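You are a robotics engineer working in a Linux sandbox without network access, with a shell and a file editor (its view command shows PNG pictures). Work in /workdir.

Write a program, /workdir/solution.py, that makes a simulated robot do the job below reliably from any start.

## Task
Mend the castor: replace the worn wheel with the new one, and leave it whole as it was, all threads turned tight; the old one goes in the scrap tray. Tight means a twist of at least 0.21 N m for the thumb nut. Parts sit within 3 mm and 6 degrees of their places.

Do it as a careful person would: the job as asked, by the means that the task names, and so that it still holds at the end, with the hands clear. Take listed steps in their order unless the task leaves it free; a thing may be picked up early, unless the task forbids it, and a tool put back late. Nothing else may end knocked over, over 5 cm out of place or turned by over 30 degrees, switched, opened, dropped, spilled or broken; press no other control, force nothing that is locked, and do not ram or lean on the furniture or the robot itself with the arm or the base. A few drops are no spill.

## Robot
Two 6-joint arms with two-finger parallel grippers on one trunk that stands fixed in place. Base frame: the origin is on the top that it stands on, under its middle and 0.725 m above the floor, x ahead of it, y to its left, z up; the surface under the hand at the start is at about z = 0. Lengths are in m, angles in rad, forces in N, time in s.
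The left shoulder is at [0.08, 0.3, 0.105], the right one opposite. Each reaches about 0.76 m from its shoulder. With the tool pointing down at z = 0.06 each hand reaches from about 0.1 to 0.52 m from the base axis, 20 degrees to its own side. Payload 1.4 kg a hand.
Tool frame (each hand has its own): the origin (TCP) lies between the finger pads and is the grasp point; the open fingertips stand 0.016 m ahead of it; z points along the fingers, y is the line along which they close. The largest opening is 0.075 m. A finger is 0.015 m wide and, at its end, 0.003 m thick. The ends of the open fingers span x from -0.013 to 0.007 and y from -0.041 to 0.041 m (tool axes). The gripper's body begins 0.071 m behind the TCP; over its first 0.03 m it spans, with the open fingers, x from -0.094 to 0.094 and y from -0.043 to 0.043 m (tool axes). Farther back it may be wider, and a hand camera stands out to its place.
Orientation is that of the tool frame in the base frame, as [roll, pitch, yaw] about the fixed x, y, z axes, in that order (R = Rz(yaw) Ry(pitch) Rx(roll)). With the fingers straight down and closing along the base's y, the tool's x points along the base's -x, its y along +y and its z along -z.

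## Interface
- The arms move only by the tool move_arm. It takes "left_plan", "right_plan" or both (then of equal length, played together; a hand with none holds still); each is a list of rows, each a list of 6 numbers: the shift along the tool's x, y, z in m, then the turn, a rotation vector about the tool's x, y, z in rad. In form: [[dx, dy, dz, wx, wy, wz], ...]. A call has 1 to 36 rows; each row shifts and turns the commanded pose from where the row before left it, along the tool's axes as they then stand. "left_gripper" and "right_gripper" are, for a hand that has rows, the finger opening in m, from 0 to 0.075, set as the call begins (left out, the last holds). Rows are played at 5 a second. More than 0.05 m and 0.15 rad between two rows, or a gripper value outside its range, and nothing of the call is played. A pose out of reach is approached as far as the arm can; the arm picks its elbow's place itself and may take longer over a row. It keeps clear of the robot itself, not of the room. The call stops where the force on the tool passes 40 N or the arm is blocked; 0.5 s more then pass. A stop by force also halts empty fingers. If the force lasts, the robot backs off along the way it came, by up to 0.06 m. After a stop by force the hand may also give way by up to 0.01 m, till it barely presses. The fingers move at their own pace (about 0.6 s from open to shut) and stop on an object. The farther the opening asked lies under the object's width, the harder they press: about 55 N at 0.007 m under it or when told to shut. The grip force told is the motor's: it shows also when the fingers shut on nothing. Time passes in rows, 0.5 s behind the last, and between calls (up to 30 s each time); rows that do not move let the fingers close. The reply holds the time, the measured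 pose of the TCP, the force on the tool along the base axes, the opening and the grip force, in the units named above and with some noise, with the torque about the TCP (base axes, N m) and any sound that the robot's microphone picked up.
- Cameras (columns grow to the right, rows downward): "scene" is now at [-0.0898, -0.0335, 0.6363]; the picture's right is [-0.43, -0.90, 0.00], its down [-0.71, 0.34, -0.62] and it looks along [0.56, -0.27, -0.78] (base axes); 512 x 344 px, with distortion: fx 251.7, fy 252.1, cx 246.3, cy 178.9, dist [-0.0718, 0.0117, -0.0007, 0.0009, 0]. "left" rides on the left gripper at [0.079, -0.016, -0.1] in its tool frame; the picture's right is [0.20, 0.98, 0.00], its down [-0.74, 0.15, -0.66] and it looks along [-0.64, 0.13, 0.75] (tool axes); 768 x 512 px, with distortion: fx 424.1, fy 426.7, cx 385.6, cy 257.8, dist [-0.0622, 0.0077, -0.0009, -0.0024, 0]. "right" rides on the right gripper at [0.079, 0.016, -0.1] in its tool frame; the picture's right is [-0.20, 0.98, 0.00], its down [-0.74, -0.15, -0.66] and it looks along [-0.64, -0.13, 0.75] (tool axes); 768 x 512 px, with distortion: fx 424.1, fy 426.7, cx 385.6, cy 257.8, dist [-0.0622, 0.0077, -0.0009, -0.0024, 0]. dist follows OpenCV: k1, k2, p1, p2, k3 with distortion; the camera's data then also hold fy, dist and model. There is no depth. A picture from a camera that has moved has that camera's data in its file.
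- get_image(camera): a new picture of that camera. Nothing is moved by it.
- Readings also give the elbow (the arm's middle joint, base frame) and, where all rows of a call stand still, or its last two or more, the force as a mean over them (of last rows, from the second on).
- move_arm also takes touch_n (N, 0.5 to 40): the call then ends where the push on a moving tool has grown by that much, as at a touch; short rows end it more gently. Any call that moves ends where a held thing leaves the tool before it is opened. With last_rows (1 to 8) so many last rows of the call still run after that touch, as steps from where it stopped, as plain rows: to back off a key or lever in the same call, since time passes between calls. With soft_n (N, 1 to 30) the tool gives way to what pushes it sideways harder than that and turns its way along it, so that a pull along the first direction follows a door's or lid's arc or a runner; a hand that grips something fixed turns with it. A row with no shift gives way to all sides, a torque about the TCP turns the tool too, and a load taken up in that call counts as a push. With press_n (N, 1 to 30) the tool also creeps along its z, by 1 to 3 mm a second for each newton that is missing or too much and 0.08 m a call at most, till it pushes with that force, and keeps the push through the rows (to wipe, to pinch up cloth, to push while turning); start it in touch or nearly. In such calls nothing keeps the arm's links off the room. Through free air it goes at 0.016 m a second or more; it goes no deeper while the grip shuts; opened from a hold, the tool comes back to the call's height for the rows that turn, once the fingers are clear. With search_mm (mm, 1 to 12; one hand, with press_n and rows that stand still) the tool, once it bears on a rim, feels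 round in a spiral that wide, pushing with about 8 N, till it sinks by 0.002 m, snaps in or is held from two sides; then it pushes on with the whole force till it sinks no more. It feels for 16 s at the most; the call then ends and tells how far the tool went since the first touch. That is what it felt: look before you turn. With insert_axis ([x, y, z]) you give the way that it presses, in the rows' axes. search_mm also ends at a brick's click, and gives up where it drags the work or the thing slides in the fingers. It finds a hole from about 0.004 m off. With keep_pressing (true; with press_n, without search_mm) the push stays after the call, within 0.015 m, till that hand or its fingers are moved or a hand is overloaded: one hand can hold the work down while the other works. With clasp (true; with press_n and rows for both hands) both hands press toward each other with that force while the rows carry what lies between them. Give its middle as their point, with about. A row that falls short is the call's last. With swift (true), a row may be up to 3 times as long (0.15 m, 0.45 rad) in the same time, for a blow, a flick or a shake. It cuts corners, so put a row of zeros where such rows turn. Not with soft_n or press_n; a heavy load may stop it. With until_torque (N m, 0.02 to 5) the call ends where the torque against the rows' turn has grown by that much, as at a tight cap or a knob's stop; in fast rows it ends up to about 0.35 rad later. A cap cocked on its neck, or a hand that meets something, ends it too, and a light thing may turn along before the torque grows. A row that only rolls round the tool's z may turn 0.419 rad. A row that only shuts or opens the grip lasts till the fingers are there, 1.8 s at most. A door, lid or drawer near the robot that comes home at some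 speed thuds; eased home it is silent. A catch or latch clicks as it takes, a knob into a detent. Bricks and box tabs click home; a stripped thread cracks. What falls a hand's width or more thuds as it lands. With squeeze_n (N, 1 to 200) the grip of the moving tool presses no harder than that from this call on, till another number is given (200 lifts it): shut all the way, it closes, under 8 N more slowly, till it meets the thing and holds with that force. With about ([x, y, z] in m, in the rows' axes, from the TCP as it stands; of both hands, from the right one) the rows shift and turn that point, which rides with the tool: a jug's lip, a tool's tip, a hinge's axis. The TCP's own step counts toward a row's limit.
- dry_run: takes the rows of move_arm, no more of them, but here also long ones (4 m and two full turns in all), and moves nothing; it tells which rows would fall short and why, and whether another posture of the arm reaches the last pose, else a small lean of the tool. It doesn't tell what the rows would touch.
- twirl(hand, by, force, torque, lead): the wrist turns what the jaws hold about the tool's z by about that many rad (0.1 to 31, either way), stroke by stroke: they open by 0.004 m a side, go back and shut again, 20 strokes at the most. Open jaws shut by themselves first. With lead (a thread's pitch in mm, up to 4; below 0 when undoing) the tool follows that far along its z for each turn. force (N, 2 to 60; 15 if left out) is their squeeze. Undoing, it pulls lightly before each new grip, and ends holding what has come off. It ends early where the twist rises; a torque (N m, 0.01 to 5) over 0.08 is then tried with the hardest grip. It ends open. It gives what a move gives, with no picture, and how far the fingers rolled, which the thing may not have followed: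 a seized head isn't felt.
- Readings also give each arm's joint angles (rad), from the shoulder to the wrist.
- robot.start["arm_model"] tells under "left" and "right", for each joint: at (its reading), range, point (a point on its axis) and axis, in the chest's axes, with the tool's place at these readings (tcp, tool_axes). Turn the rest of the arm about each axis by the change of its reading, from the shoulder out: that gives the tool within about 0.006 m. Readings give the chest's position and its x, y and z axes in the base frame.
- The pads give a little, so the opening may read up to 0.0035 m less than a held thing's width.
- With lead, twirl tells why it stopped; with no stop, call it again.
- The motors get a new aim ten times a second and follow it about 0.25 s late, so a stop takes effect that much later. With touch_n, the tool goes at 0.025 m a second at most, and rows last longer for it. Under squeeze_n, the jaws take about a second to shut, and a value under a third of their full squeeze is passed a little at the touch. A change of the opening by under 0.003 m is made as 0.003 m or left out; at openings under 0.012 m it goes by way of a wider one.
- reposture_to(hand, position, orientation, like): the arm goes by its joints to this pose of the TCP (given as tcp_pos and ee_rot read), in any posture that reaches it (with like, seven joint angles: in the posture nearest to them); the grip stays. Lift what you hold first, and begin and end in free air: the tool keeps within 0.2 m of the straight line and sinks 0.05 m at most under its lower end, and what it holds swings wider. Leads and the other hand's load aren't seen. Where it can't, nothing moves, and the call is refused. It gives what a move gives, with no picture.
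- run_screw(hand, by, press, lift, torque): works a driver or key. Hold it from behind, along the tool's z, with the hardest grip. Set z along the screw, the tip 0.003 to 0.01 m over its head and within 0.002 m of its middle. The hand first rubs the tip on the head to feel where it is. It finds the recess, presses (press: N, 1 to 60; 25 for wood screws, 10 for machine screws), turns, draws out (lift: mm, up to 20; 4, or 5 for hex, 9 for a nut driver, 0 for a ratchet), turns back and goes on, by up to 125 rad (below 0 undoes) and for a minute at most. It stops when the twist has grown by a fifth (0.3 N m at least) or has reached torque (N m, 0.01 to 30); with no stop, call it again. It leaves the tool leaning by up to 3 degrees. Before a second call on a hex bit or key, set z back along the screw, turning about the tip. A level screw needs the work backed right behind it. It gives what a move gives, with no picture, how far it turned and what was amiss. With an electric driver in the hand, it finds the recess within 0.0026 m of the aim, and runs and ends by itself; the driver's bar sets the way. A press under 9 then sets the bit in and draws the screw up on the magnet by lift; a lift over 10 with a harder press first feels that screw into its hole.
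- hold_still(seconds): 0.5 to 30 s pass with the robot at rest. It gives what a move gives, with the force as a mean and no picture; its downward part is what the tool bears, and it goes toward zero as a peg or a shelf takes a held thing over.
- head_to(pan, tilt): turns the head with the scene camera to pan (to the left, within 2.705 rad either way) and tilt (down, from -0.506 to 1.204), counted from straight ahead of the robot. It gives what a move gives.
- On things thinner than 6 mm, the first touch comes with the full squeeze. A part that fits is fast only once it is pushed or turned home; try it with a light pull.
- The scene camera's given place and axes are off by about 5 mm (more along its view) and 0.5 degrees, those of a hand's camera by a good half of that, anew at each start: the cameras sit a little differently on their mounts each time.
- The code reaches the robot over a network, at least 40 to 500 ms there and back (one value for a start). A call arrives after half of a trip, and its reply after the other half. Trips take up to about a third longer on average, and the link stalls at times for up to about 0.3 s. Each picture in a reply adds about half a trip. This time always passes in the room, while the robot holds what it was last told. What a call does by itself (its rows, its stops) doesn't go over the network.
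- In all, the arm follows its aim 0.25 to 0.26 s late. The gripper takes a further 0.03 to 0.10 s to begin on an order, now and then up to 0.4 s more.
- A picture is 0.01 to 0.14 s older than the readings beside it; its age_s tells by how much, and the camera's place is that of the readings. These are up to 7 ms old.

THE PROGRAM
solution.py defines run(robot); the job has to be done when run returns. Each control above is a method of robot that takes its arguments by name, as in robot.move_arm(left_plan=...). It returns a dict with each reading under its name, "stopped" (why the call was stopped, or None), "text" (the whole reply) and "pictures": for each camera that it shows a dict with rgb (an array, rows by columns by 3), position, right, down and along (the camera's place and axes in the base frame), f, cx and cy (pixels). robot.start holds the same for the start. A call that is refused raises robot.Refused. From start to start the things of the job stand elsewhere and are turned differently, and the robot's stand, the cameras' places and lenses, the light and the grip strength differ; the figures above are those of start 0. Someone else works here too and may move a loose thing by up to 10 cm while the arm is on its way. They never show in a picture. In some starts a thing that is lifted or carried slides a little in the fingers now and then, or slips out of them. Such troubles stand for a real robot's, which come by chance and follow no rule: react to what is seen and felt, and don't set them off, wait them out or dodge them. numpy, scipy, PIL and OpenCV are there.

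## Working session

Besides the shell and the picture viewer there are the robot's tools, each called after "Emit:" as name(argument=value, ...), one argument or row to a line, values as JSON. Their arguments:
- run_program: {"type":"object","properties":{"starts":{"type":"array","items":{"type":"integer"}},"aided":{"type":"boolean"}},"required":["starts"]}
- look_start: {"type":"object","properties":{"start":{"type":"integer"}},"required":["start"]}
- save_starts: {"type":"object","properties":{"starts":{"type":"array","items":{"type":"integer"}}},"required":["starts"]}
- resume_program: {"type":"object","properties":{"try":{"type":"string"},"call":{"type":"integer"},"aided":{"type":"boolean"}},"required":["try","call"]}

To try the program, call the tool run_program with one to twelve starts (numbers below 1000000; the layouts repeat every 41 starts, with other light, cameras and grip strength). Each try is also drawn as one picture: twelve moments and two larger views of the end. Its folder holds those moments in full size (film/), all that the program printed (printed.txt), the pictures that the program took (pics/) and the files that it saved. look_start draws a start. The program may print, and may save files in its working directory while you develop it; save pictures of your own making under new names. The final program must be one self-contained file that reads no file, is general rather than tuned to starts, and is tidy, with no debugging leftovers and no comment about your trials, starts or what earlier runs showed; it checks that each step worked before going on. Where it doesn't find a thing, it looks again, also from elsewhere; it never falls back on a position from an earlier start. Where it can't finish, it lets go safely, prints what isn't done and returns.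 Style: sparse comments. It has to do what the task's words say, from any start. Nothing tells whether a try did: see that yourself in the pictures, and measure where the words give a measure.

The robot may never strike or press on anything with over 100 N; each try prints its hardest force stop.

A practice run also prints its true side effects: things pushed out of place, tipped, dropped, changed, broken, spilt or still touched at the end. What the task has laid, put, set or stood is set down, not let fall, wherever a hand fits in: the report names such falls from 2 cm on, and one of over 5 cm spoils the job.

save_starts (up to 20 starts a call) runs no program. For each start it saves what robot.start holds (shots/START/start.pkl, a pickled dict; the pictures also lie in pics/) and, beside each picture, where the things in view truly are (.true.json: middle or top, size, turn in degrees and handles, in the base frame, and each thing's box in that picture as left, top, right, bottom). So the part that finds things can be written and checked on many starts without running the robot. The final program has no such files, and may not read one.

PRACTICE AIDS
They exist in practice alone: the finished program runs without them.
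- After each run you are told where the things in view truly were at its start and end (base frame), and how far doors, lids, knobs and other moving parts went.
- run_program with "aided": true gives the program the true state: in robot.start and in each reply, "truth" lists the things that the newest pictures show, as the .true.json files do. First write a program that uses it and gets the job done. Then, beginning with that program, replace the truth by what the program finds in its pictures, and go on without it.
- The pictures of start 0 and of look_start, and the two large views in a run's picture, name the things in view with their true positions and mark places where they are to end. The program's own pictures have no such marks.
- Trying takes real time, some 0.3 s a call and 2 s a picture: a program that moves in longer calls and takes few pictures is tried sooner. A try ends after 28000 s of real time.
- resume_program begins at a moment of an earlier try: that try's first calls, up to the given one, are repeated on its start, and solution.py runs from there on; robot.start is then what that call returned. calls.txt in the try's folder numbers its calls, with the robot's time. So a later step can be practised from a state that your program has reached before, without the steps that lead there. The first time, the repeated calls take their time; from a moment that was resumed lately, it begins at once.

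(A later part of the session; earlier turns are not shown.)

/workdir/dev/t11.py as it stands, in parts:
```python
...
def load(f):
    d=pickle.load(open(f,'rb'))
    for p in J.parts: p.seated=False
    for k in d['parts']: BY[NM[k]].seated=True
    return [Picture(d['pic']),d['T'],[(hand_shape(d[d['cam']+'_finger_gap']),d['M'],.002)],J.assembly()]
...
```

```bash
cd /workdir; cat sol/b.py sol/c.py
```

```text
# ---------------------------------------------------------------- the things
# The castor's frame: origin on the table under the axle, z up, the holder toward -y.
# A part's frame: origin in the middle of its underside.

def fork_shape():
    s = Shape()
    s.box([-50.2, -165.1, 8.2], [50.2, 39.5, 24.1], 3.7)
    s.box([-23.8, -155.9, 18], [23.8, -128.4, 76.9], 2.5)
    s.box([-19.3, -106.1, 31.4], [19.3, -72.1, 93.6], 2.3)
    s.slab(17.3, -105, 17, 24, 32.6, 10, 1)
    s.ring(11, 37.2, (1, 0), (0, 1))
    s.pole(6, 38, 92)
    for y, top in ((0, 127.6), (-88, 118.7)):
        s.pole(4, 94, top - 1, (0, y))
        s.ring(3, top, (1, 1), (0, 1), (0, y))
    mat = [(-91.1, -456, 8.6), (130.9, -456, 8.6), (130.9, 456, 8.6), (-91.1, 456, 8.6)]
    for k in range(4):
        s.line(mat[k - 1], mat[k], step=8)
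    return s


def wheel_shape():
    s = Shape()
    s.ring(18, 44, (1, 0), (0, 1))
    s.pole(18, 30, 44)
    s.ring(12.95, 44)
    s.ring(6.3, 44)
    s.ring(43.85, 35, (-1, 0), (0, 1))
    s.ring(51, 36)
    s.ring(58, 35, (0.15, 1), (1, 0.6))
    s.ring(61.4, 29.4, (1, 0.6), (1, 0), radius=0.3)
    s.ring(61.4, 14.6, (1, 0), (1, -0.6), radius=0.3)
    s.sector([(18, 0), (46, 15), (46, 29), (18, 30)])
    tyre = [(45.5, 9), (45.5, 35), (57.5, 34.5), (61, 29), (61, 15), (57.5, 9.5)]
    for k in range(16):
        s.sector(tyre, np.array([k, k + 1]) * np.pi / 8)
    return s


def bush_shape(r, bore, height):
    s = Shape(1.5)
    s.ring(r, height, (1, 0), (0, 1))
    s.ring(r, 0, (1, 0), (0, -1))
    s.ring(bore, height)
    s.pole(r, 0, height)
    return s


def cap_shape():
    s = Shape(1.5)
    s.ring(9.05, 0, (1, 0), (0, -1))
    s.ring(9.05, 11.7, (1, 0), (1, 1.5), radius=0.01)
    s.pole(9.05, 0, 11.7)
    s.sector([(9, 11), (5, 14.5)])
    return s


def plate_shape():
    s = Shape()
    s.slab(17, -61, 61, 0, 10, 9.5, 1)
    for y in (-44, 44):
        s.ring(4.3, 9.6, at=(0, y))
    return s


def finger_outline(gap):
    s = Shape(1.8)
    for side in (-1, 1):
        corners = np.array([(-39.76, 0, -30), (-6.9, 0, 15.06), (5.77, 0, 15.31), (5.77, 2.81, 15.31),
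                            (6.78, 7.03, -12.83), (7.26, 21.56, -48.82)])
        corners[:, 1] = side * (gap * 500 + corners[:, 1])
        for a, b in zip(corners, corners[1:]):
            s.line(a + 0.7 * unit(b - a), b - 0.7 * unit(b - a), X, X)
    return s


def hand_shape(gap):
    s = Shape()
    sections = [(-7, 6, 2.9, 15.5), (-27.5, 7, 7.1, -13), (-54, 7.5, 22, -49), (-54, 7.5, 23, -75)]
    for side in (-1, 1):
        for pair in zip(sections, sections[1:]):
            s.solid([(x, side * (gap * 500 + y), z) for far, near, thick, z in pair
                     for x in (far, near) for y in (0, thick)])
    s.block([-60, -70, -90], [9, 70, -57])
    return s


def hand_points(gap):
    """Points over the hand's outside, for keeping it clear of things."""
    z = np.arange(15.5, -70, -8)
    far, thick = (np.interp(-z, [-15.5, 13, 49], v) for v in ([-7, -27.5, -54], [3, 7, 22]))
    fingers = [(x, side * (gap * 500 + y), h) for h, f, t in zip(z, far, thick) for side in (-1, 1)
               for x in np.linspace(f, 7, 4) for y in (0, t)]
    body = [(x, y, -71) for x in np.linspace(-94, 100, 17) for y in np.linspace(-48, 48, 9)]
    return np.array(fingers + body) / 1e3


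class Part:
    """tips: how high over the underside the fingertips grip. free: the height at which it is off its stud."""

    def __init__(self, name, shape, width, height, seat, free, tips, squeeze):
        self.name, self.shape, self.squeeze = name, shape, squeeze
        self.width, self.height, self.free, self.tips = np.array([width, height, free, tips]) / 1e3
        self.seat = np.array(seat) / 1e3
        self.middle = Z * self.height / 2
        self.pose, self.seated, self.offset = None, True, None

    def hold(self, lean):
        """The part's pose in the tool's frame, for a grip that leans outward about the closing line."""
        R = rot(Z * np.pi / 2) @ rot(-Y * lean) @ DOWN
        pads = Z * (self.tips + 0.005 + 0.0064 * abs(np.sin(lean)))
        return inv(pose(R, pads - R @ [-0.0005, 0, 0.0105]))


# ---------------------------------------------------------------- the arms

def heading_of(T):
    """Where a downward tool faces: away from its camera."""
    return bearing(T[:3, 1]) - np.pi / 2


def standing(point, heading):
    """The pose of an upright part whose y axis has this heading."""
    return pose(rot(Z * (heading - np.pi / 2)), point)


class Arm:
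    """Kinematics, a running estimate of the readings' errors, and moves to true poses."""
    JOINTS = [0, 1, 3, 4, 5, 6]
    PLAY = np.array([0.2, 0.1, 0.1, 0.15, 0.2, 0.25]) * DEG

    def __init__(self, job, name):
        self.job, self.name = job, name
        model, chest = job.now['arm_model'][name], np.array(job.now['chest position'])
        self.rest, self.limits = np.array(model['at'])[self.JOINTS], np.array(model['range'])[self.JOINTS]
        self.pivots = np.array(model['point'])[self.JOINTS] + chest
        self.axes = unit(np.array(model['axis'])[self.JOINTS])
        self.home = pose(nearest_rotation(model['tool_axes']), model['tcp'] + chest)
        # joint offsets, shift of the base, and joint play that holds only near where it was seen
        self.error = np.zeros(15)
        self.cov = np.diag(np.r_[np.array([2, 0.7, 0.7, 3, 3, 4]) * DEG, [0.012] * 3, self.PLAY] ** 2)
        self.seen_at = None
        self.mount = None
        self.load = None
        self.aim = self.reading()

    def forward(self, q):
        T, axes, pivots = np.eye(4), [], []
        for axis, pivot, angle in zip(self.axes, self.pivots, q - self.rest):
            axes.append(T[:3, :3] @ axis)
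            pivots.append(apply(T, pivot))
            T = T @ twist(np.r_[0, 0, 0, axis * angle], pivot)
        T = T @ self.home
        return T, np.hstack([np.cross(axes, T[:3, 3] - pivots), axes]).T

    def inverse(self, goal, q):
        for _ in range(30):
            T, J = self.forward(q)
            miss = np.r_[goal[:3, 3] - T[:3, 3], log(goal[:3, :3] @ T[:3, :3].T)]
            if np.abs(miss).max() < 2e-5:
                return q
            step = np.linalg.solve(J.T @ J + 1e-5 * np.eye(6), J.T @ miss)
            q = q + step * min(1, 0.4 / np.abs(step).max())
        return None

    def sense(self, what):
        return np.array(self.job.now[f'{self.name}_{what}'])

    def reading(self):
        return pose(Rotation.from_euler('xyz', self.sense('ee_rot')).as_matrix(), self.sense('tcp_pos'))

    def joints(self):
        told = self.sense('joint angles')[self.JOINTS]
        q = self.inverse(self.reading(), told)
        return told if q is None else q

    def play_kept(self, q):
        return np.zeros(6) if self.seen_at is None else np.exp(-np.abs(q - self.seen_at) / 0.15)

    def at(self):
        """Where the tool truly is."""
        q = self.joints()
        return moved(self.forward(q + self.error[:6] + self.error[9:] * self.play_kept(q))[0], self.error[6:9])

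    def solve(self, goal):
        """The joint readings at which the tool truly has this pose."""
        q = self.rest.copy()
        azimuth = self.azimuth(goal[:3, 3])
        q[0], q[5] = azimuth * self.axes[0, 2], wrap(heading_of(goal) - azimuth) * self.axes[5, 2]
        q = self.inverse(moved(goal, -self.error[6:9]), q)
        if q is None:
            return None
        q = q - self.error[:6]
        return q - self.error[9:] * self.play_kept(q)

    def learn(self, seen, noise):
        q = self.joints()
        kept = self.play_kept(q)
        fade = np.r_[np.ones(9), kept]
        before = self.error = self.error * fade
        drift = np.r_[[0] * 6, [1e-8] * 3, self.PLAY ** 2 * (1.25 - kept ** 2)]
        self.cov = self.cov * np.outer(fade, fade) + np.diag(drift)
        self.seen_at = q
        for _ in range(2):
            T, J = self.forward(q + self.error[:6] + self.error[9:])
            H = np.hstack([J, np.eye(6)[:, :3], J])
            miss = np.r_[seen[:3, 3] - T[:3, 3] - self.error[6:9], log(seen[:3, :3] @ T[:3, :3].T)]
            gain = self.cov @ H.T @ np.linalg.inv(H @ self.cov @ H.T + noise)
            self.error = before + gain @ (miss + H @ (self.error - before))
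        self.cov = self.cov - gain @ H @ self.cov

    def azimuth(self, point):
        return bearing(point - self.pivots[0])

    def reaches(self, *goals, margin=0.03):
        for goal in goals:
            q = self.solve(goal)
            if q is None or np.minimum(q - self.limits[:, 0], self.limits[:, 1] - q).min() < margin:
                return False
        return True

    def leaning(self, goal):
        """This pose, leaned outward as far as the wrist needs."""
        across = rot(Z * self.azimuth(goal[:3, 3])) @ Y
        for lean in np.arange(0, 60, 2) * DEG:
            T = pose(rot(-lean * across) @ goal[:3, :3], goal[:3, 3])
            if self.reaches(T):
                return T
        raise Trouble(f'the {self.name} arm cannot reach {np.round(goal[:3, 3], 2)}')

    def play(self, rows, gap=None, **options):
        """Gives why the rows were not played to their end, or None."""
        if gap is not None:
            options[self.name + '_gripper'] = float(gap)
        for first in range(0, len(rows), 36):
            some = rows[first:first + 36]
            reply = self.job.now = self.job.robot.move_arm(**{self.name + '_plan': some}, **options)
            stop = reply['stopped'] or next((key for key in reply if 'reach' in key), None)
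            for row in some:
                self.aim = self.aim @ pose(rot(row[3:]), row[:3])
            if stop or 'press_n' in options:
                self.aim = self.reading()
            if stop:
                return stop
        return None

    def rows_through(self, path):
        rows, T = [], self.aim
        for goal in path:
            step = inv(T) @ goal
            rows.append([*np.round(step[:3, 3], 4).tolist(), *np.round(log(step[:3, :3]), 3).tolist()])
            T = T @ pose(rot(rows[-1][3:]), rows[-1][:3])
        return rows

    def go(self, *goals, step=0.04, turn=0.14, trim=False, **options):
        """Move through true poses. With trim, the present lag behind the aim is made up for."""
        q = self.inverse(self.aim, self.joints())
        q = self.joints() if q is None else q
        lag = q - self.joints() if trim else 0
        path = [self.aim]
        for goal in goals:
            end = self.solve(goal)
            if end is None:
                raise Trouble(f'the {self.name} arm cannot reach {np.round(goal[:3, 3], 2)}')
            count, excess = 1, 2
            while excess > 1:
                leg = [self.forward(q + (end + lag - q) * (k + 1) / count)[0] for k in range(count)]
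                hops = [inv(a) @ b for a, b in zip(path[-1:] + leg, leg)]
                excess = max(max(np.linalg.norm(h[:3, 3]) / step, np.linalg.norm(log(h[:3, :3])) / turn)
                             for h in hops)
                count = max(count + 1, int(count * excess))
            path, q = path + leg, end + lag
        return self.play(self.rows_through(path[1:]), **options)

    def grip(self, gap, **options):
        return self.play([STILL], gap, **options)
```

```bash
cd /workdir; cat sol/d.py; cat dev/hook.py dev/x0.py dev/mk.sh dev/cn.sh
```

```text
# ---------------------------------------------------------------- the job

class View:
    """A picture with the transform from the base frame to its camera, and what blocks the sight."""

    def __init__(self, pic, T, screens):
        self.pic, self.T, self.screens = pic, T, screens


class Job:
    def __init__(self, robot):
        self.robot, self.now = robot, robot.start
        self.left, self.right = Arm(self, 'left'), Arm(self, 'right')
        self.fork, self.castor = fork_shape(), None
        nut, wheel = bush_shape(14.7, 4.25, 13.75), wheel_shape()
        self.cap = Part('cap', cap_shape(), 18, 15, (0, 0, 119), 127.5, 1.5, 25)
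        self.axle_nut = Part('axle nut', nut, 29.5, 14, (0, 0, 104), 127.5, 2, 28)
        self.rear_nut = Part('rear nut', nut, 29.5, 14, (0, -88, 104), 118.6, 2, 28)
        self.plate = Part('side plate', plate_shape(), 34, 10, (0, -44, 94), 127.5, 1.5, 30)
        self.spacer = Part('spacer', bush_shape(11, 6.35, 12.1), 22, 12, (0, 0, 81), 127.5, 2, 20)
        self.worn = Part('worn wheel', wheel, 36, 44, (0, 0, 37), 127.5, 32, 45)
        self.new = Part('new wheel', wheel, 36, 44, (0, 0, 37), 127.5, 32, 45)
        self.new.seated = False
        self.parts = [self.cap, self.axle_nut, self.rear_nut, self.plate, self.spacer, self.worn, self.new]

    def assembly(self, without=None):
        shape = Shape()
        shape.add(self.fork, np.zeros(3))
        for part in self.parts:
            if part.seated and part is not without:
                shape.add(part.shape, part.seat)
        return shape

    def picture(self, camera):
        return Picture(self.robot.get_image(camera=camera)['pictures'][camera])

    def look(self, arm, without=None):
        """Take a hand picture; measure the held part, and the hand's place by the castor."""
        pic = self.picture(arm.name)
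        screens = [(hand_shape(arm.sense('finger_gap')), arm.mount, 0.0015)]
        if arm.load:
            self.measure_load(arm, pic, screens)
            screens.append((arm.load.shape, arm.mount @ arm.load.offset, 0.002))
        self.measure_hand(arm, pic, screens, self.assembly(without))
        return View(pic, arm.mount @ inv(arm.at()), screens)

    def measure_load(self, arm, pic, screens):
        part, axes = arm.load, arm.mount[:3, :3]
        T = arm.mount @ part.offset
        slack = [0.002, 0.0004, 0.002, 0.02, 0.06, 0.02]
        fit = refine(pic, part.shape, T, screens, part.middle, slack, axes=axes, widest=2.5)
        for _, start in slide(pic, part.shape, T, screens, part.middle, 30, scales=(0.94, 1, 1.06)):
            other = refine(pic, part.shape, start, screens, part.middle, np.multiply(slack, 3), T, axes)
            if other.hits > 1.12 * fit.hits + 2:
                fit = other
        part.offset, part.fit = inv(arm.mount) @ fit.pose, fit

    def measure_hand(self, arm, pic, screens, shape):
        T, centre, fits = arm.mount @ inv(arm.at()) @ self.castor, (0, -0.04, 0.08), []
        if arm.seen_at is not None:
            fits.append(refine(pic, shape, T, screens, centre, [0.004] * 3 + [0.015] * 3))
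        if not fits or fits[0].score < 0.55:
            starts = slide(pic, shape, T, screens, centre, 60, np.arange(-6, 7, 2) * DEG, (0.95, 1, 1.05))
            fits += [refine(pic, shape, S, screens, centre, [0.01] * 3 + [0.1] * 3) for _, S in starts]
        fit = arm.fit = max(fits, key=lambda f: f.hits)
        if fit.score > 0.5 and fit.hits > 40:
            camera = self.castor @ inv(fit.pose)
            seen = camera @ arm.mount
            G = np.kron(np.eye(2), camera[:3, :3])
            G[:3, 3:] = np.cross(np.eye(3), seen[:3, 3] - apply(self.castor, centre)) @ camera[:3, :3]
            doubt = 4 + (250 / fit.hits) ** 2
            arm.learn(seen, doubt * G @ fit.cov @ G.T + np.diag([5e-5] * 3 + [5e-4] * 3) ** 2)


def run(robot):
    pass


# ======== DEV ========
import pickle,sys,time
np.set_printoptions(suppress=True,linewidth=200)
def mm(v): return np.round(np.asarray(v)*1e3,1)+0.
def dg(v): return np.round(np.degrees(v),1)+0.
class D: n=0; truth=None; last=None; dump=True; calls=0
def extra(now): return [l for l in now['text'].split('\n') if not l.startswith(('stopped','left_','right_','clock','chest','head pan','truth')) and 'joints allow' not in l]
def rel(j,p): return mm(np.asarray(p)-j.castor[:3,3])
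def _picture(self,camera):
    r=self.robot.get_image(camera=camera); D.truth=r.get('truth'); D.last=r['pictures'][camera]; return Picture(D.last)
Job.picture=_picture
_look=Job.look
def look(self,arm,without=None):
    T0=arm.at(); v=_look(self,arm,without); T=arm.at(); f=arm.fit
    s='L%d %s t%.0f sc %.2f/%d inn %s %s tcp %s'%(D.n,arm.name[0],self.now['clock'],f.score,f.hits,mm((T-T0)[:3,3]),dg(np.linalg.norm(log(T[:3,:3]@T0[:3,:3].T))),rel(self,T[:3,3]))
    if arm.load: p=arm.load; P=T@p.offset; s+=' | %s %.2f/%d off %s at %s tilt %s'%(p.name,p.fit.score,p.fit.hits,mm(p.offset[:3,3]),rel(self,P[:3,3]),dg(P[:2,2]))
    print(s)
    if D.dump: pickle.dump(dict(pic=D.last,cam=arm.name,truth=D.truth,M=arm.mount,T=v.T,castor=self.castor,gap=float(arm.sense('finger_gap')),load=arm.load and (arm.load.name,arm.load.offset),parts={p.name:(p.seated,p.pose) for p in self.parts}),open('p%03d.pkl'%D.n,'wb'))
    D.n+=1; return v
Job.look=look
_play=Arm.play
def play(self,rows,gap=None,**o):
    r=_play(self,rows,gap,**o); e=extra(self.job.now)
    if r or e: print('   !',str(r)[:150],e)
    return r
Arm.play=play
def state(a,tag=''):
    j=a.job; T=a.at()
    print(tag,'t%.1f'%j.now['clock'],'tcp',rel(j,T[:3,3]),'part',rel(j,(T@a.load.offset)[:3,3]) if a.load else '','F',a.sense('wrist_force'),'Tq',a.sense('ft_torque'),'gap',a.sense('finger_gap'),'lag',mm((a.aim-a.reading())[:3,3]))
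def show(j,*keys):
    for t in D.truth or []:
        if 'centre' in t and any(k in t['name'] for k in keys): print('     truth',t['name'],rel(j,t['centre']),t.get('yaw'),t.get('tilt'))
def save(j,name):
    idx=lambda v:('@part',j.parts.index(v)) if isinstance(v,Part) else ('@arm',v.name) if isinstance(v,Arm) else v
    plain=lambda o:{k:idx(v) for k,v in o.__dict__.items() if not isinstance(v,(Shape,Fit,Job,View)) and k not in('robot','now','parts','arms')}
    pickle.dump(dict(job=plain(j),left=plain(j.left),right=plain(j.right),parts=[plain(p) for p in j.parts],n=D.n),open(name+'.state','wb')); print('SAVED',name,j.now['clock'])
def fresh(robot):
    st=robot.start; robot.start=dict(st,arm_model=pickle.load(open('/workdir/shots/0/start.pkl','rb'))['arm_model']); j=Job(robot); return j
def restore(robot,f):
    j=fresh(robot); d=pickle.load(open(f,'rb')); D.n=d['n']
    back=lambda v:(j.parts[v[1]] if v[0]=='@part' else getattr(j,v[1])) if isinstance(v,tuple) and len(v)==2 and isinstance(v[0],str) and v[0][0]=='@' else v
    keep=('width','height','free','tips','squeeze','seat','middle')
    for o,dd in [(j,d['job']),(j.left,d['left']),(j.right,d['right'])]+list(zip(j.parts,d['parts'])): o.__dict__.update({k:back(v) for k,v in dd.items() if k not in keep})
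    return j
def old(robot,f):
    j=fresh(robot); d=pickle.load(open(f,'rb')); j.castor=d['C']
    for h in('left','right'):
        a=getattr(j,h); o=d['arms'][h]; a.error,a.cov,a.seen_at,a.mount=o['x'],o['P'],o['q_seen'],o['M']
    for p in j.parts: p.seated=False
    return j
def locate(j,v,part,p,heading=0):
    T=v.T@standing(p,heading); sl=[.01,.01,.004,.03,.03,.1]
    F=max((refine(v.pic,part.shape,S,v.screens,part.middle,sl,T) for _,S in slide(v.pic,part.shape,T,v.screens,part.middle,30,scales=(.96,1,1.04))),key=lambda f:f.hits)
    P=inv(v.T)@F.pose; print('   found',part.name,'%.2f/%d'%(F.score,F.hits),rel(j,P[:3,3]),dg(P[:2,2]),dg(bearing(P[:3,1]))); return P
def fetch(j,a,part,p,lean,heading=None,high=.17):
    h=a.azimuth(p) if heading is None else heading; H=part.hold(lean*DEG); gap=part.width+.016
    G=standing(p,h)@inv(H); T=a.at(); a.go(a.leaning(moved(T,Z*max(0,high-T[2,3]))),a.leaning(moved(G,Z*(high-G[2,3]))),moved(G,Z*.035),gap=gap)
    for dz in(.015,0,None):
        P=locate(j,j.look(a),part,p,h); p=P[:3,3]
        if heading is not None: h=bearing(P[:3,1])
        G=standing(p,h)@inv(H)
        if dz is not None: a.go(moved(G,Z*dz),step=.006,trim=True)
    a.play([STILL]*2,0,squeeze_n=part.squeeze); part.offset=inv(a.at())@standing(p,h); a.load=part; state(a,'shut'); j.look(a)
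    a.go(moved(G,Z*.02),step=.006); j.look(a); show(j,part.name.split()[-1])
def over(j,a,part,z,heading=None,d=(0,0,0)):
    p=apply(j.castor,part.seat)*[1,1,0]+Z*z
    return standing(p+d,a.azimuth(p) if heading is None else heading)@inv(part.offset)
def bring(j,a,part,heading=None):
    T=a.at(); G=over(j,a,part,part.free+.012,heading); a.go(a.leaning(moved(T,Z*(G[2,3]-T[2,3]))),G); j.look(a)
    for dz in(.006,.003): a.go(over(j,a,part,part.free+dz,heading),step=.003,trim=True); j.look(a); show(j,part.name.split()[-1])
def sink(j,a,part,z0,z1,step,heading=None,d=(0,0,0),lim=.004):
    for z in np.arange(z0,z1-1e-6,-step):
        G=over(j,a,part,z,heading,d); a.go(G,step=.004); print('  sink %.1f'%(z*1e3),rel(j,(a.at()@part.offset)[:3,3]),a.sense('wrist_force'))
        if (a.at()-G)[2,3]>lim: return False
    return True
def sink(j,a,part,z0,z1,step,heading=None,d=(0,0,0),lim=.004):
    for z in np.arange(z0,z1-1e-6,-step):
        G=over(j,a,part,z,heading,d); lag=a.aim[:3,3]-a.reading()[:3,3]; a.go(moved(G,lag*[1,1,0]),step=.004); print('  sink %.1f'%(z*1e3),rel(j,(a.at()@part.offset)[:3,3]),a.sense('wrist_force'))
        if (a.at()-G)[2,3]>lim: return False
    return True
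def arc(j,a,part,z,y0,y1,dz=0,H=None):
    p=apply(j.castor,part.seat)*[1,1,0]; n=int(np.ceil(abs(y1-y0)/10)); H=part.offset if H is None else H
    return [standing(p+Z*(z+dz*k/n),a.azimuth(p)+(y0+(y1-y0)*k/n)*DEG)@inv(H) for k in range(1,n+1)]
def yaw(a): T=a.at(); return dg(wrap(heading_of(T)-a.azimuth(T[:3,3])))
#!/bin/bash
cd /workdir; cat sol/a.py sol/b.py sol/c.py sol/d.py "$@" > solution.py; python3 -c "import ast;ast.parse(open('solution.py').read())"
#!/bin/bash
# list call numbers of saved states
d=$(ls -d /workdir/runs/$(printf %03d $1)_* | head -1)
grep SAVED $d/printed.txt | while read a n t; do python3 - $d $n $t <<'P'
import sys
d,n,t=sys.argv[1:]; L=[l.split() for l in open(d+'/calls.txt') if l[0].isdigit() or l.strip()[0].isdigit()]
k=[i for i,l in enumerate(L) if l[3]!='get_image' and float(l[1])<=float(t)+.051][-1]; print(d.split('/')[-1],n,t,'call',L[k][0])
P
done
```

```bash
cd /workdir; cat dev/e7.py; cat dev/e3.py; cat dev/e4.py dev/e5.py| head -120; cat dev/w.py dev/z.py; python3 - <<'E'
import json
d=json.load(open('shots/0/pics/000_scene.true.json')) if False else None
import glob
print(glob.glob('shots/0/*')+glob.glob('shots/0/pics/*'))
E
```

```text
def run(robot):
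    j=restore(robot,'/workdir/runs/014_start0/plateon.state'); a=j.right; P=lambda *v:apply(j.castor,np.array(v)/1e3); n=j.rear_nut
    fetch(j,a,n,P(89,-68,9),0,np.pi/2,high=.15); bring(j,a,n); save(j,'nut')
    sink(j,a,n,.121,.108,.0015,lim=.002); j.look(a); show(j,'nut')
    z=(a.at()@n.offset)[2,3]-.0005; y0=0; H=n.hold(0)
    for k in range(16):
        r=a.go(*arc(j,a,n,z,y0,-98,-.00125*(y0+98)/360),turn=.09,until_torque=.2); state(a,'stroke %d yaw %.1f'%(k,yaw(a)))
        if r: break
        z=(a.at()@n.offset)[2,3]; a.grip(.04); a.go(*arc(j,a,n,z,-98,98)); a.play([STILL]*2,0,squeeze_n=28); y0=98
        if k%3==0: j.look(a); show(j,'nut')
    j.look(a); show(j,'nut'); save(j,'snug')
def run(robot):
    j=restore(robot,'/workdir/runs/007_start0/nut1off.state'); j.n=200; a=j.arms['right']; P=lambda *v:app(j.C,np.array(v)/1e3)
    def park(x,y,h,grip,yaw,gap):
        T=a.at(); a.go(a.stance(P(x,y,165),yaw=yaw,lean=0),straight=False)
        D=a.stance(P(x,y,9+h),yaw=yaw,grip=grip)
        a.go(pose(p=UP*.012)@D); a.look('park'); a.go(pose(p=-UP*.003)@D,step=.003,touch_n=4); a.state('down')
        a.grip(gap); a.go(pose(p=UP*.015)@D); a.look('parked'); j.show(); a.go(a.stance(P(x,y,165),yaw=yaw))
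    g=np.array([0,0,.0105])
    a.go(pose(p=UP*.015)@a.at(),step=.005); a.state('off'); a.look('nut held')
    park(-60,100-0,7,g,0,.045) if 0 else park(90,-60,7,g,0,.045)
    for yaw in(-100,100,0):
        G=a.stance(P(0,0,140),yaw=yaw,grip=g); a.go(G,gap=.045,straight=False); a.look()
    j.parts.discard('nut0'); z=111
    a.go(a.stance(P(0,0,z),yaw=0,grip=g),step=.01); a.look()
    for k in range(12):
        a.call([STILL]*2+a.rows(a.stroke(P(0,0,z),100 if k else 0,-100,g),turn=.145),gap=.042); a.state('back')
        a.grip(0,2,squeeze_n=25)
        a.call(a.rows(a.stroke(P(0,0,z),-100,100,g,.0007),turn=.145)); a.state('turn'); z+=.7
        if k%4==3: a.look(); j.show()
    a.go(pose(p=UP*.025)@a.at(),step=.005); a.state('off'); a.look('nut held')
    park(90,-110,7,g,0,.045)
    for yaw in(-60,0,60):
        a.go(a.stance(P(-20,-44,150),yaw=yaw),straight=False); a.look('studs')
    j.save('nuts')
def run(robot):
    j=Job(robot); a=j.arms['right']
    a.go(a.stance(np.array([.3,-.3,.1])),straight=False); T0=a.read(); print('lag',mm((a.cmd-a.read())[:3,3]))
    for rep in range(2):
        a.call([[.0,.02,0,0,0,.14]]*4); print('lag',mm((a.cmd-a.read())[:3,3]),deg(logr(a.cmd[:3,:3]@a.read()[:3,:3].T)))
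        a.go(T0); print('lag',mm((a.cmd-a.read())[:3,3]),deg(logr(a.cmd[:3,:3]@a.read()[:3,:3].T)))
    for rep in range(2):
        a.call([[.00014,.00004,0,0,0,0]]*36); print('tiny lag',mm((a.cmd-a.read())[:3,3]))
    a.go(T0); print('lag',mm((a.cmd-a.read())[:3,3]))
    for rep in range(12): a.call([STILL])
    print('still lag',mm((a.cmd-a.read())[:3,3]))
    for rep in range(4):
        a.call([[0,0,0,0,0,.13]]*12);a.call([[0,0,0,0,0,-.13]]*24); a.call([[0,0,0,0,0,.13]]*12); print('roll lag',mm((a.cmd-a.read())[:3,3]))
    for rep in range(4):
        a.call([[0,0.0003,0,0,0,.13]]*12);a.call([[0,-0.0003,0,0,0,-.13]]*24); a.call([[0,0.0003,0,0,0,.13]]*12); print('ecc lag',mm((a.cmd-a.read())[:3,3]))
def run(robot):
    j=restore(robot,'/workdir/runs/008_start0/nuts.state'); j.n=300; a=j.arms['right']; P=lambda *v:app(j.C,np.array(v)/1e3)
    def take(G,gap,lift,name,sq=25):
        a.go(up(G,max(.015,.152-G[2,3])),gap=gap,straight=False); a.go(up(G,.015)); a.servo(up(G,.015),n=2,note='over '+name); a.go(G,step=.005); a.look('at '+name); a.state('at')
        a.grip(0,2,squeeze_n=sq); a.state('shut'); a.look('shut'); j.parts.discard(name)
        for k in range(3):
            a.go(up(G,lift*(k+1)/3),step=.005); a.state('lift'); a.look('lift '+name); j.show([name])
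    def put(D,gap,name,high=.16):
        H=D.copy(); H[2,3]=high; a.go(H,straight=False); a.go(up(D,.012)); a.look('park '+name)
        a.go(up(D,-.002),step=.004); a.state('down'); a.grip(gap); a.go(up(D,.02)); a.look('parked '+name); j.show([name]); a.go(H); a.look('parked high')
    g=np.array([-.0005,0,.011])
    G=a.stance(P(0,-44,99.5),head=90,grip=g,lift=.04); print(lean_of(G)); take(G,.048,.036,'plate')
    put(a.stance(P(-135,-44,4.5),head=90,grip=g,lean=lean_of(G)),.048,'plate',.15)
    for yaw in(-60,0,60):
        a.go(a.stance(P(-20,-44,150),yaw=yaw),straight=False); a.look('no plate')
    G=a.stance(P(0,0,87.5),grip=g,lift=.055); print(lean_of(G)); take(G,.036,.05,'spacer',15)
    put(a.stance(P(-125,60,6.5),grip=g,lean=lean_of(G)),.036,'spacer',.15)
    for yaw in(-60,0,60):
        a.go(a.stance(P(-20,-20,150),yaw=yaw),straight=False); a.look('no spacer')
    G=a.stance(P(0,0,76),grip=g,lift=.102,lean=12); print(lean_of(G)); take(G,.05,.099,'wheel',40)
    put(a.stance(P(10,-335,13+39),grip=g,lean=lean_of(G)),.05,'wheel',.185)
    for x,y,z,yaw,lean in[(-20,-44,150,-60,0),(-20,-44,150,0,0),(-20,-44,150,60,0),(0,0,185,0,12),(-50,-40,150,-30,25),(-60,-90,120,-30,10),(-70,0,110,-50,10),(-40,-20,150,100,0),(-20,-20,150,-100,0)]:
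        a.go(a.stance(P(x,y,z),yaw=yaw,lean=lean),straight=False); a.look('bare')
    for x,y,z,yaw,lean in[(-20,140,150,0,0),(-20,140,110,-40,0),(8,157,90,0,10),(8,157,80,60,0),(8,157,80,-60,0)]:
        a.go(a.stance(P(x,y,z),yaw=yaw,lean=lean),straight=False,gap=.06); a.look('new')
    j.save('bare')
# w.py run cols scale [box x0,y0,x1,y1|-] draw(0/1) idx...
import pickle,glob,sys
exec(''.join(open('/workdir/sol/%s.py'%k).read() for k in 'abcd'))
class R: start=pickle.load(open('/workdir/shots/0/start.pkl','rb'))
J=Job(R); BY={p.name:p for p in J.parts}
def draw(pic,items,screens=(),sc=1,box=None):
    im=cv2.resize(pic.rgb[:,:,::-1],None,fx=sc,fy=sc,interpolation=cv2.INTER_CUBIC if sc>=1 else cv2.INTER_AREA)
    for k,(sh,T) in enumerate(items):
        i=visible(pic,sh,T,[o for o in screens if o[0] is not sh]); P=sh.seen(T)[0][i]
        for u in (pic.project(P)+.5)*sc-.5: cv2.circle(im,tuple(np.round(u*8).astype(int)),6,[(0,255,255),(255,0,255),(255,255,0),(0,255,0)][min(k,3)],-1,cv2.LINE_AA,3)
    if pic.size[0]>600: im=im[::-1,::-1]
    else: im=cv2.copyMakeBorder(im,0,int(512*sc)-im.shape[0]+1,0,int(768*sc)-im.shape[1]+1,0)[:round(512*sc),:round(768*sc)]
    if box: im=im[int(box[1]*sc):int(box[3]*sc),int(box[0]*sc):int(box[2]*sc)]
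    return im.copy()
def rundir(r):
    r=str(r); return sorted(glob.glob('/workdir/runs/%03d_*'%int(r)))[0]
def dump(run,k):
    d=pickle.load(open('%s/p%03d.pkl'%(rundir(run),int(k)),'rb')); pic=Picture(d['pic']); scr=[]
    for n,(s,T) in d['parts'].items(): BY[n].seated=s; BY[n].pose=T
    if d.get('M') is not None: scr=[(hand_shape(d['gap']),d['M'],.0015)]
    if d['load']: scr.append((BY[d['load'][0]].shape,d['M']@d['load'][1],.002))
    J.castor=d['castor']; return d,pic,scr
if __name__=='__main__':
    run,cols,sc=sys.argv[1],int(sys.argv[2]),float(sys.argv[3]); box=None if sys.argv[4]=='-' else list(map(int,sys.argv[4].split(','))); ims=[]
    for k in sys.argv[6:]:
        d,pic,scr=dump(*(k.split(':') if ':' in k else (run,k))); items=[]
        if int(sys.argv[5]):
            items=[(J.assembly(),d['T']@d['castor'])]+[s[:2] for s in scr[1:]]+[(p.shape,d['T']@p.pose) for p in J.parts if not p.seated and p.pose is not None and not(d['load'] and d['load'][0]==p.name)]
        im=draw(pic,items,scr,sc,box); cv2.putText(im,k,(3,16),0,.6,(0,255,255),2); ims.append(im)
    while len(ims)%cols: ims.append(ims[0]*0)
    cv2.imwrite('/workdir/pics/m.png',np.vstack([np.hstack(ims[k:k+cols]) for k in range(0,len(ims),cols)]))
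import pickle,cv2,numpy as np,sys,glob
# z.py run cols size spec...  spec=idx,x,y,half
run=glob.glob('/workdir/runs/%03d_*'%int(sys.argv[1]))[0]; cols=int(sys.argv[2]); size=int(sys.argv[3]); ims=[]
for sp in sys.argv[4:]:
    k,x,y,h=map(int,sp.split(','))
    im=pickle.load(open('%s/p%03d.pkl'%(run,k),'rb'))['pic']['rgb'][::-1,::-1,::-1]
    im=cv2.copyMakeBorder(im,200,200,200,200,0)[y+200-h:y+200+h,x+200-h:x+200+h]
    im=cv2.resize(im,(size,size),interpolation=cv2.INTER_CUBIC); cv2.putText(im,str(k),(3,16),0,.6,(0,255,255),2); ims.append(im)
while len(ims)%cols: ims.append(ims[0]*0)
cv2.imwrite('/workdir/pics/m.png',np.vstack([np.hstack(ims[k:k+cols]) for k in range(0,len(ims),cols)]))
['shots/0/start.pkl', 'shots/0/pics', 'shots/0/pics/000_scene.png', 'shots/0/pics/000_left.json', 'shots/0/pics/000_left.png', 'shots/0/pics/000_scene.json', 'shots/0/pics/000_scene.true.json', 'shots/0/pics/000_right.true.json', 'shots/0/pics/000_right.png', 'shots/0/pics/000_left.true.json', 'shots/0/pics/000_right.json']
```

View /workdir/start0/pics/000_scene.png

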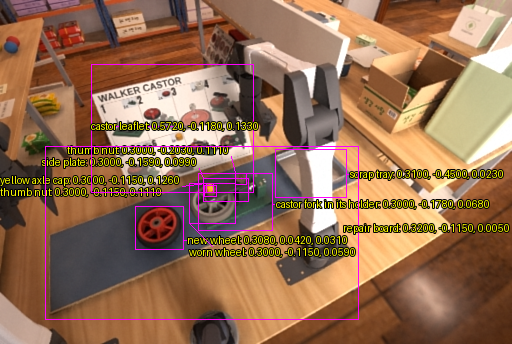

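```bash
cd /workdir; cat shots/0/pics/000_scene.true.json | python3 -c "
import json,sys
d=json.load(sys.stdin)
for t in (d if isinstance(d,list) else d.get('things',d)): print(t)
"; python3 - <<'E'
import json,glob,pickle,numpy as np
for s in range(44):
    T={}
    for f in glob.glob(f'shots/{s}/pics/*.true.json'):
        d=json.load(open(f)); d=d if isinstance(d,list) else d.get('things')
        for t in d: T[t['name']]=t
    st=pickle.load(open(f'shots/{s}/start.pkl','rb'))
    g=lambda k:[ (np.round(np.array(t.get('centre',t.get('top')))*1e3).astype(int).tolist(),t.get('yaw'),t.get('tilt')) for n,t in T.items() if k in n]
    print(s,g('worn'),g('new wheel'),g('scrap'),g('fork'),st['head pan, tilt'],np.round(st['left_tcp_pos'],2),np.round(st['right_tcp_pos'],2))
E
```

```text
{'name': 'new wheel', 'centre': [0.308, 0.042, 0.031], 'size': [0.124, 0.121, 0.044], 'yaw': 170.0, 'tilt': 0, 'foot_top_z': [0.009, 0.053], 'box': [135, 206, 183, 249]}
{'name': 'side plate', 'centre': [0.3, -0.159, 0.099], 'size': [0.12, 0.034, 0.01], 'yaw': -90.0, 'tilt': 0, 'foot_top_z': [0.094, 0.104], 'box': [203, 178, 248, 201]}
{'name': 'thumb nut', 'centre': [0.3, -0.203, 0.111], 'size': [0.03, 0.03, 0.014], 'yaw': -90.0, 'tilt': 0, 'foot_top_z': [0.104, 0.118], 'box': [235, 173, 246, 184]}
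{'name': 'thumb nut', 'centre': [0.3, -0.115, 0.111], 'size': [0.03, 0.03, 0.014], 'yaw': -90.0, 'tilt': 0, 'foot_top_z': [0.104, 0.118], 'box': [204, 185, 216, 196]}
{'name': 'yellow axle cap', 'centre': [0.3, -0.115, 0.126], 'size': [0.018, 0.018, 0.015], 'yaw': -90.0, 'tilt': 0, 'foot_top_z': [0.119, 0.134], 'box': [206, 183, 213, 192]}
{'name': 'worn wheel', 'centre': [0.3, -0.115, 0.059], 'size': [0.124, 0.121, 0.044], 'yaw': -90.0, 'tilt': 0, 'foot_top_z': [0.037, 0.081], 'box': [189, 183, 235, 223]}
{'name': 'castor fork in its holder', 'centre': [0.3, -0.178, 0.068], 'size': [0.205, 0.1, 0.119], 'yaw': -90.0, 'tilt': 0, 'foot_top_z': [0.009, 0.128], 'box': [198, 173, 272, 230]}
{'name': 'scrap tray', 'centre': [0.31, -0.45, 0.023], 'size': [0.17, 0.17, 0.028], 'yaw': -90.0, 'tilt': 0, 'foot_top_z': [0.009, 0.037], 'box': [275, 149, 346, 197]}
{'name': 'repair board', 'centre': [0.32, -0.115, 0.005], 'size': [0.92, 0.23, 0.009], 'yaw': -90.0, 'tilt': 0, 'foot_top_z': [0.0, 0.009], 'box': [45, 146, 358, 319]}
{'name': 'castor leaflet', 'centre': [0.572, -0.118, 0.133], 'size': [0.42, 0.193, 0.265], 'yaw': -93.0, 'tilt': 0, 'foot_top_z': [0.0, 0.265], 'box': [91, 64, 253, 192]}
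{'name': 'yut throwing stick', 'centre': [0.43, 0.582, 0.046], 'size': [0.024, 0.17, 0.014], 'yaw': -90.0, 'tilt': 0, 'foot_top_z': [0.039, 0.053]}
{'name': 'yut throwing stick', 'centre': [0.43, 0.614, 0.046], 'size': [0.024, 0.17, 0.014], 'yaw': -90.0, 'tilt': 0, 'foot_top_z': [0.039, 0.053]}
{'name': 'game tray', 'centre': [0.43, 0.63, 0.05], 'size': [0.22, 0.15, 0.03], 'yaw': -180.0, 'tilt': 0, 'foot_top_z': [0.035, 0.065]}
{'name': 'new year envelope', 'centre': [0.65, 0.65, 0.036], 'corners': [[0.687, 0.556, 0.035], [0.703, 0.736, 0.035], [0.613, 0.744, 0.035], [0.597, 0.564, 0.035]], 'top_z': 0.036, 'own_corners': [[0.597, 0.564, 0.035], [0.687, 0.556, 0.035], [0.703, 0.736, 0.035], [0.613, 0.744, 0.035]], 'lies_open': 1.0}
0 [([300, -115, 59], -90.0, 0)] [([308, 42, 31], 170.0, 0)] [([310, -450, 23], -90.0, 0)] [([300, -178, 68], -90.0, 0)] [-0.445, 0.899] [0.4  0.3  0.13] [ 0.4  -0.3   0.13]
1 [([250, 35, 59], -90.0, 0)] [([235, 388, 31], -81.0, 0)] [([260, -300, 23], -90.0, 0)] [([250, -28, 68], -90.0, 0)] [0.223, 1.011] [0.4  0.3  0.13] [ 0.4  -0.3   0.13]
2 [([300, -115, 59], -90.0, 0)] [([262, 40, 31], 178.0, 0)] [([310, -450, 23], -90.0, 0)] [([300, -178, 68], -90.0, 0)] [-0.251, 1.157] [0.4  0.3  0.11] [ 0.4  -0.3   0.13]
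3 [([300, -15, 59], -90.0, 0)] [([257, 381, 31], -5.0, 0)] [([310, -350, 23], -90.0, 0)] [([300, -78, 68], -90.0, 0)] [0.112, 1.044] [0.4  0.3  0.13] [ 0.4  -0.3   0.13]
4 [([250, -15, 59], -90.0, 0)] [([214, 371, 31], 69.0, 0)] [([260, -350, 23], -90.0, 0)] [([250, -78, 68], -90.0, 0)] [0.026, 1.065] [0.4  0.3  0.13] [ 0.4  -0.3   0.13]
5 [([300, 85, 59], -90.0, 0)] [([302, 513, 31], 99.0, 0)] [([310, -250, 23], -90.0, 0)] [([300, 22, 68], -90.0, 0)] [0.169, 1.103] [0.4  0.3  0.13] [ 0.4  -0.3   0.13]
6 [([300, 85, 59], -90.0, 0)] [([283, 561, 28], 88.0, 13)] [([310, -250, 23], -90.0, 0)] [([300, 22, 68], -90.0, 0)] [0.157, 0.972] [0.4  0.3  0.13] [ 0.4  -0.3   0.13]
7 [([300, 85, 59], -90.0, 0)] [([242, 383, 31], -77.0, 0)] [([310, -250, 23], -90.0, 0)] [([300, 22, 68], -90.0, 0)] [0.192, 0.846] [0.4  0.3  0.12] [ 0.4  -0.3   0.13]
8 [([300, -115, 59], -90.0, 0)] [([306, 73, 31], 56.0, 0)] [([310, -450, 23], -90.0, 0)] [([300, -178, 68], -90.0, 0)] [-0.251, 1.054] [0.4  0.3  0.12] [ 0.4  -0.3   0.13]
9 [([300, 85, 59], -90.0, 0)] [([232, 376, 31], 119.0, 0)] [([310, -250, 23], -90.0, 0)] [([300, 22, 68], -90.0, 0)] [0.192, 0.883] [0.4  0.3  0.11] [ 0.4  -0.3   0.13]
10 [([300, -15, 59], -90.0, 0)] [([223, 202, 31], -165.0, 0)] [([310, -350, 23], -90.0, 0)] [([300, -78, 68], -90.0, 0)] [-0.068, 1.045] [0.4  0.3  0.13] [ 0.4  -0.3   0.13]
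11 [([300, 85, 59], -90.0, 0)] [([209, 449, 31], -84.0, 0)] [([310, -250, 23], -90.0, 0)] [([300, 22, 68], -90.0, 0)] [0.223, 0.852] [0.4  0.3  0.13] [ 0.4  -0.3   0.13]
12 [([300, -15, 59], -90.0, 0)] [([249, 402, 31], 174.0, 0)] [([310, -350, 23], -90.0, 0)] [([300, -78, 68], -90.0, 0)] [-0.012, 0.848] [0.4  0.3  0.13] [ 0.4  -0.3   0.13]
13 [([300, -115, 59], -90.0, 0)] [([245, 47, 31], 99.0, 0)] [([310, -450, 23], -90.0, 0)] [([300, -178, 68], -90.0, 0)] [-0.29, 0.998] [0.4  0.3  0.12] [ 0.4  -0.3   0.13]
14 [([250, 35, 59], -90.0, 0)] [([198, 448, 31], -26.0, 0)] [([260, -300, 23], -90.0, 0)] [([250, -28, 68], -90.0, 0)] [0.23, 1.129] [0.4  0.3  0.13] [ 0.4  -0.3   0.13]
15 [([300, 85, 59], -90.0, 0)] [([209, 451, 31], -101.0, 0)] [([310, -250, 23], -90.0, 0)] [([300, 22, 68], -90.0, 0)] [0.333, 1.045] [0.4  0.3  0.13] [ 0.4  -0.3   0.13]
16 [([300, -15, 59], -90.0, 0)] [([243, 364, 31], 41.0, 0)] [([310, -350, 23], -90.0, 0)] [([300, -78, 68], -90.0, 0)] [0.113, 0.958] [0.4  0.3  0.13] [ 0.4  -0.3   0.13]
17 [([300, -65, 59], -90.0, 0)] [([305, 372, 31], 41.0, 0)] [([310, -400, 23], -90.0, 0)] [([300, -128, 68], -90.0, 0)] [0.002, 0.991] [0.4  0.3  0.13] [ 0.4  -0.3   0.13]
18 [([300, -15, 59], -90.0, 0)] [([231, 458, 28], 0.0, 14)] [([310, -350, 23], -90.0, 0)] [([300, -78, 68], -90.0, 0)] [0.126, 0.885] [0.4  0.3  0.13] [ 0.4  -0.3   0.13]
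19 [([300, -115, 59], -90.0, 0)] [([230, 44, 31], -65.0, 0)] [([310, -450, 23], -90.0, 0)] [([300, -178, 68], -90.0, 0)] [-0.232, 1.044] [0.4  0.3  0.12] [ 0.4  -0.3   0.13]
20 [([300, -15, 59], -90.0, 0)] [([263, 388, 31], -151.0, 0)] [([310, -350, 23], -90.0, 0)] [([300, -78, 68], -90.0, 0)] [0.047, 1.004] [0.4  0.3  0.13] [ 0.4  -0.3   0.13]
21 [([300, 85, 59], -90.0, 0)] [([196, 380, 29], -113.0, 15)] [([310, -250, 23], -90.0, 0)] [([300, 22, 68], -90.0, 0)] [0.265, 0.838] [0.4  0.3  0.13] [ 0.4  -0.3   0.13]
22 [([250, 35, 59], -90.0, 0)] [([232, 397, 31], -179.0, 0)] [([260, -300, 23], -90.0, 0)] [([250, -28, 68], -90.0, 0)] [0.14, 0.965] [0.4  0.3  0.12] [ 0.4  -0.3   0.13]
23 [([300, -15, 59], -90.0, 0)] [([246, 391, 31], -125.0, 0)] [([310, -350, 23], -90.0, 0)] [([300, -78, 68], -90.0, 0)] [0.117, 0.944] [0.4  0.3  0.13] [ 0.4  -0.3   0.13]
24 [([300, -115, 59], -90.0, 0)] [([263, 31, 31], 98.0, 0)] [([310, -450, 23], -90.0, 0)] [([300, -178, 68], -90.0, 0)] [-0.339, 1.101] [0.4  0.3  0.13] [ 0.4  -0.3   0.13]
25 [([300, -115, 59], -90.0, 0)] [([221, 41, 31], 12.0, 0)] [([310, -450, 23], -90.0, 0)] [([300, -178, 68], -90.0, 0)] [-0.291, 0.972] [0.4  0.3  0.12] [ 0.4  -0.3   0.13]
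26 [([300, 85, 59], -90.0, 0)] [([257, 420, 31], 147.0, 0)] [([310, -250, 23], -90.0, 0)] [([300, 22, 68], -90.0, 0)] [0.286, 1.171] [0.4  0.3  0.13] [ 0.4  -0.3   0.13]
27 [([300, 85, 59], -90.0, 0)] [([236, 425, 31], 130.0, 0)] [([310, -250, 23], -90.0, 0)] [([300, 22, 68], -90.0, 0)] [0.225, 0.969] [0.4  0.3  0.13] [ 0.4  -0.3   0.13]
28 [([300, 85, 59], -90.0, 0)] [([281, 351, 31], 159.0, 0)] [([310, -250, 23], -90.0, 0)] [([300, 22, 68], -90.0, 0)] [0.098, 0.874] [0.4  0.3  0.11] [ 0.4  -0.3   0.13]
29 [([300, -15, 59], -90.0, 0)] [([273, 437, 31], -21.0, 0)] [([310, -350, 23], -90.0, 0)] [([300, -78, 68], -90.0, 0)] [0.129, 1.112] [0.4  0.3  0.12] [ 0.4  -0.3   0.13]
30 [([300, -15, 59], -90.0, 0)] [([225, 350, 31], 119.0, 0)] [([310, -350, 23], -90.0, 0)] [([300, -78, 68], -90.0, 0)] [0.056, 0.956] [0.4  0.3  0.14] [ 0.4  -0.3   0.13]
31 [([300, -115, 59], -90.0, 0)] [([280, 358, 28], -105.0, 14)] [([310, -450, 23], -90.0, 0)] [([300, -178, 68], -90.0, 0)] [-0.037, 0.997] [0.4  0.3  0.13] [ 0.4  -0.3   0.13]
32 [([300, -115, 59], -90.0, 0)] [([306, 42, 31], 152.0, 0)] [([310, -450, 23], -90.0, 0)] [([300, -178, 68], -90.0, 0)] [-0.216, 1.141] [0.4  0.3  0.13] [ 0.4  -0.3   0.13]
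33 [([300, 85, 59], -90.0, 0)] [([278, 415, 31], 10.0, 0)] [([310, -250, 23], -90.0, 0)] [([300, 22, 68], -90.0, 0)] [0.18, 1.031] [0.4  0.3  0.13] [ 0.4  -0.3   0.13]
34 [([250, -65, 59], -90.0, 0)] [([252, 369, 31], -132.0, 0)] [([260, -400, 23], -90.0, 0)] [([250, -128, 68], -90.0, 0)] [0.009, 1.07] [0.4  0.3  0.12] [ 0.4  -0.3   0.13]
35 [([300, -115, 59], -90.0, 0)] [([213, 166, 31], 103.0, 0)] [([310, -450, 23], -90.0, 0)] [([300, -178, 68], -90.0, 0)] [-0.316, 0.979] [0.4  0.3  0.13] [ 0.4  -0.3   0.13]
36 [([300, -15, 59], -90.0, 0)] [([240, 433, 31], 135.0, 0)] [([310, -350, 23], -90.0, 0)] [([300, -78, 68], -90.0, 0)] [0.148, 1.019] [0.4  0.3  0.13] [ 0.4  -0.3   0.13]
37 [([300, 35, 59], -90.0, 0)] [([253, 375, 31], -107.0, 0)] [([310, -300, 23], -90.0, 0)] [([300, -28, 68], -90.0, 0)] [0.01, 1.08] [0.4  0.3  0.13] [ 0.4  -0.3   0.13]
38 [([250, -65, 59], -90.0, 0)] [([204, 343, 31], -175.0, 0)] [([260, -400, 23], -90.0, 0)] [([250, -128, 68], -90.0, 0)] [-0.023, 1.052] [0.4  0.3  0.13] [ 0.4  -0.3   0.13]
39 [([300, -115, 59], -90.0, 0)] [([275, 76, 31], 160.0, 0)] [([310, -450, 23], -90.0, 0)] [([300, -178, 68], -90.0, 0)] [-0.267, 0.902] [0.4  0.3  0.12] [ 0.4  -0.3   0.13]
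40 [([300, 85, 59], -90.0, 0)] [([271, 515, 31], 74.0, 0)] [([310, -250, 23], -90.0, 0)] [([300, 22, 68], -90.0, 0)] [0.171, 0.934] [0.4  0.3  0.11] [ 0.4  -0.3   0.13]
41 [([300, -115, 59], -90.0, 0)] [([308, 42, 31], 170.0, 0)] [([310, -450, 23], -90.0, 0)] [([300, -178, 68], -90.0, 0)] [-0.15, 1.1] [0.4  0.3  0.13] [ 0.4  -0.3   0.13]
42 [([250, 35, 59], -90.0, 0)] [([235, 388, 31], -81.0, 0)] [([260, -300, 23], -90.0, 0)] [([250, -28, 68], -90.0, 0)] [0.094, 1.054] [0.4  0.3  0.13] [ 0.4  -0.3   0.13]
43 [([300, -115, 59], -90.0, 0)] [([262, 40, 31], 178.0, 0)] [([310, -450, 23], -90.0, 0)] [([300, -178, 68], -90.0, 0)] [-0.449, 0.949] [0.4  0.3  0.11] [ 0.4  -0.3   0.13]
```

```bash
cd /workdir; python3 - <<'E'
import cv2,numpy as np,pickle
ims=[]
for s in (1,2,3,6,9,18):
    st=pickle.load(open(f'shots/{s}/start.pkl','rb'))
    row=[st['pictures']['scene']['rgb']]+[cv2.resize(st['pictures'][c]['rgb'][::-1,::-1],(516,344),interpolation=cv2.INTER_AREA) for c in('left','right')]
    ims.append(np.hstack(row)[:,:,::-1])
cv2.imwrite('pics/m.png',np.vstack(ims[:4]))
E
```

```text
(no output)
```

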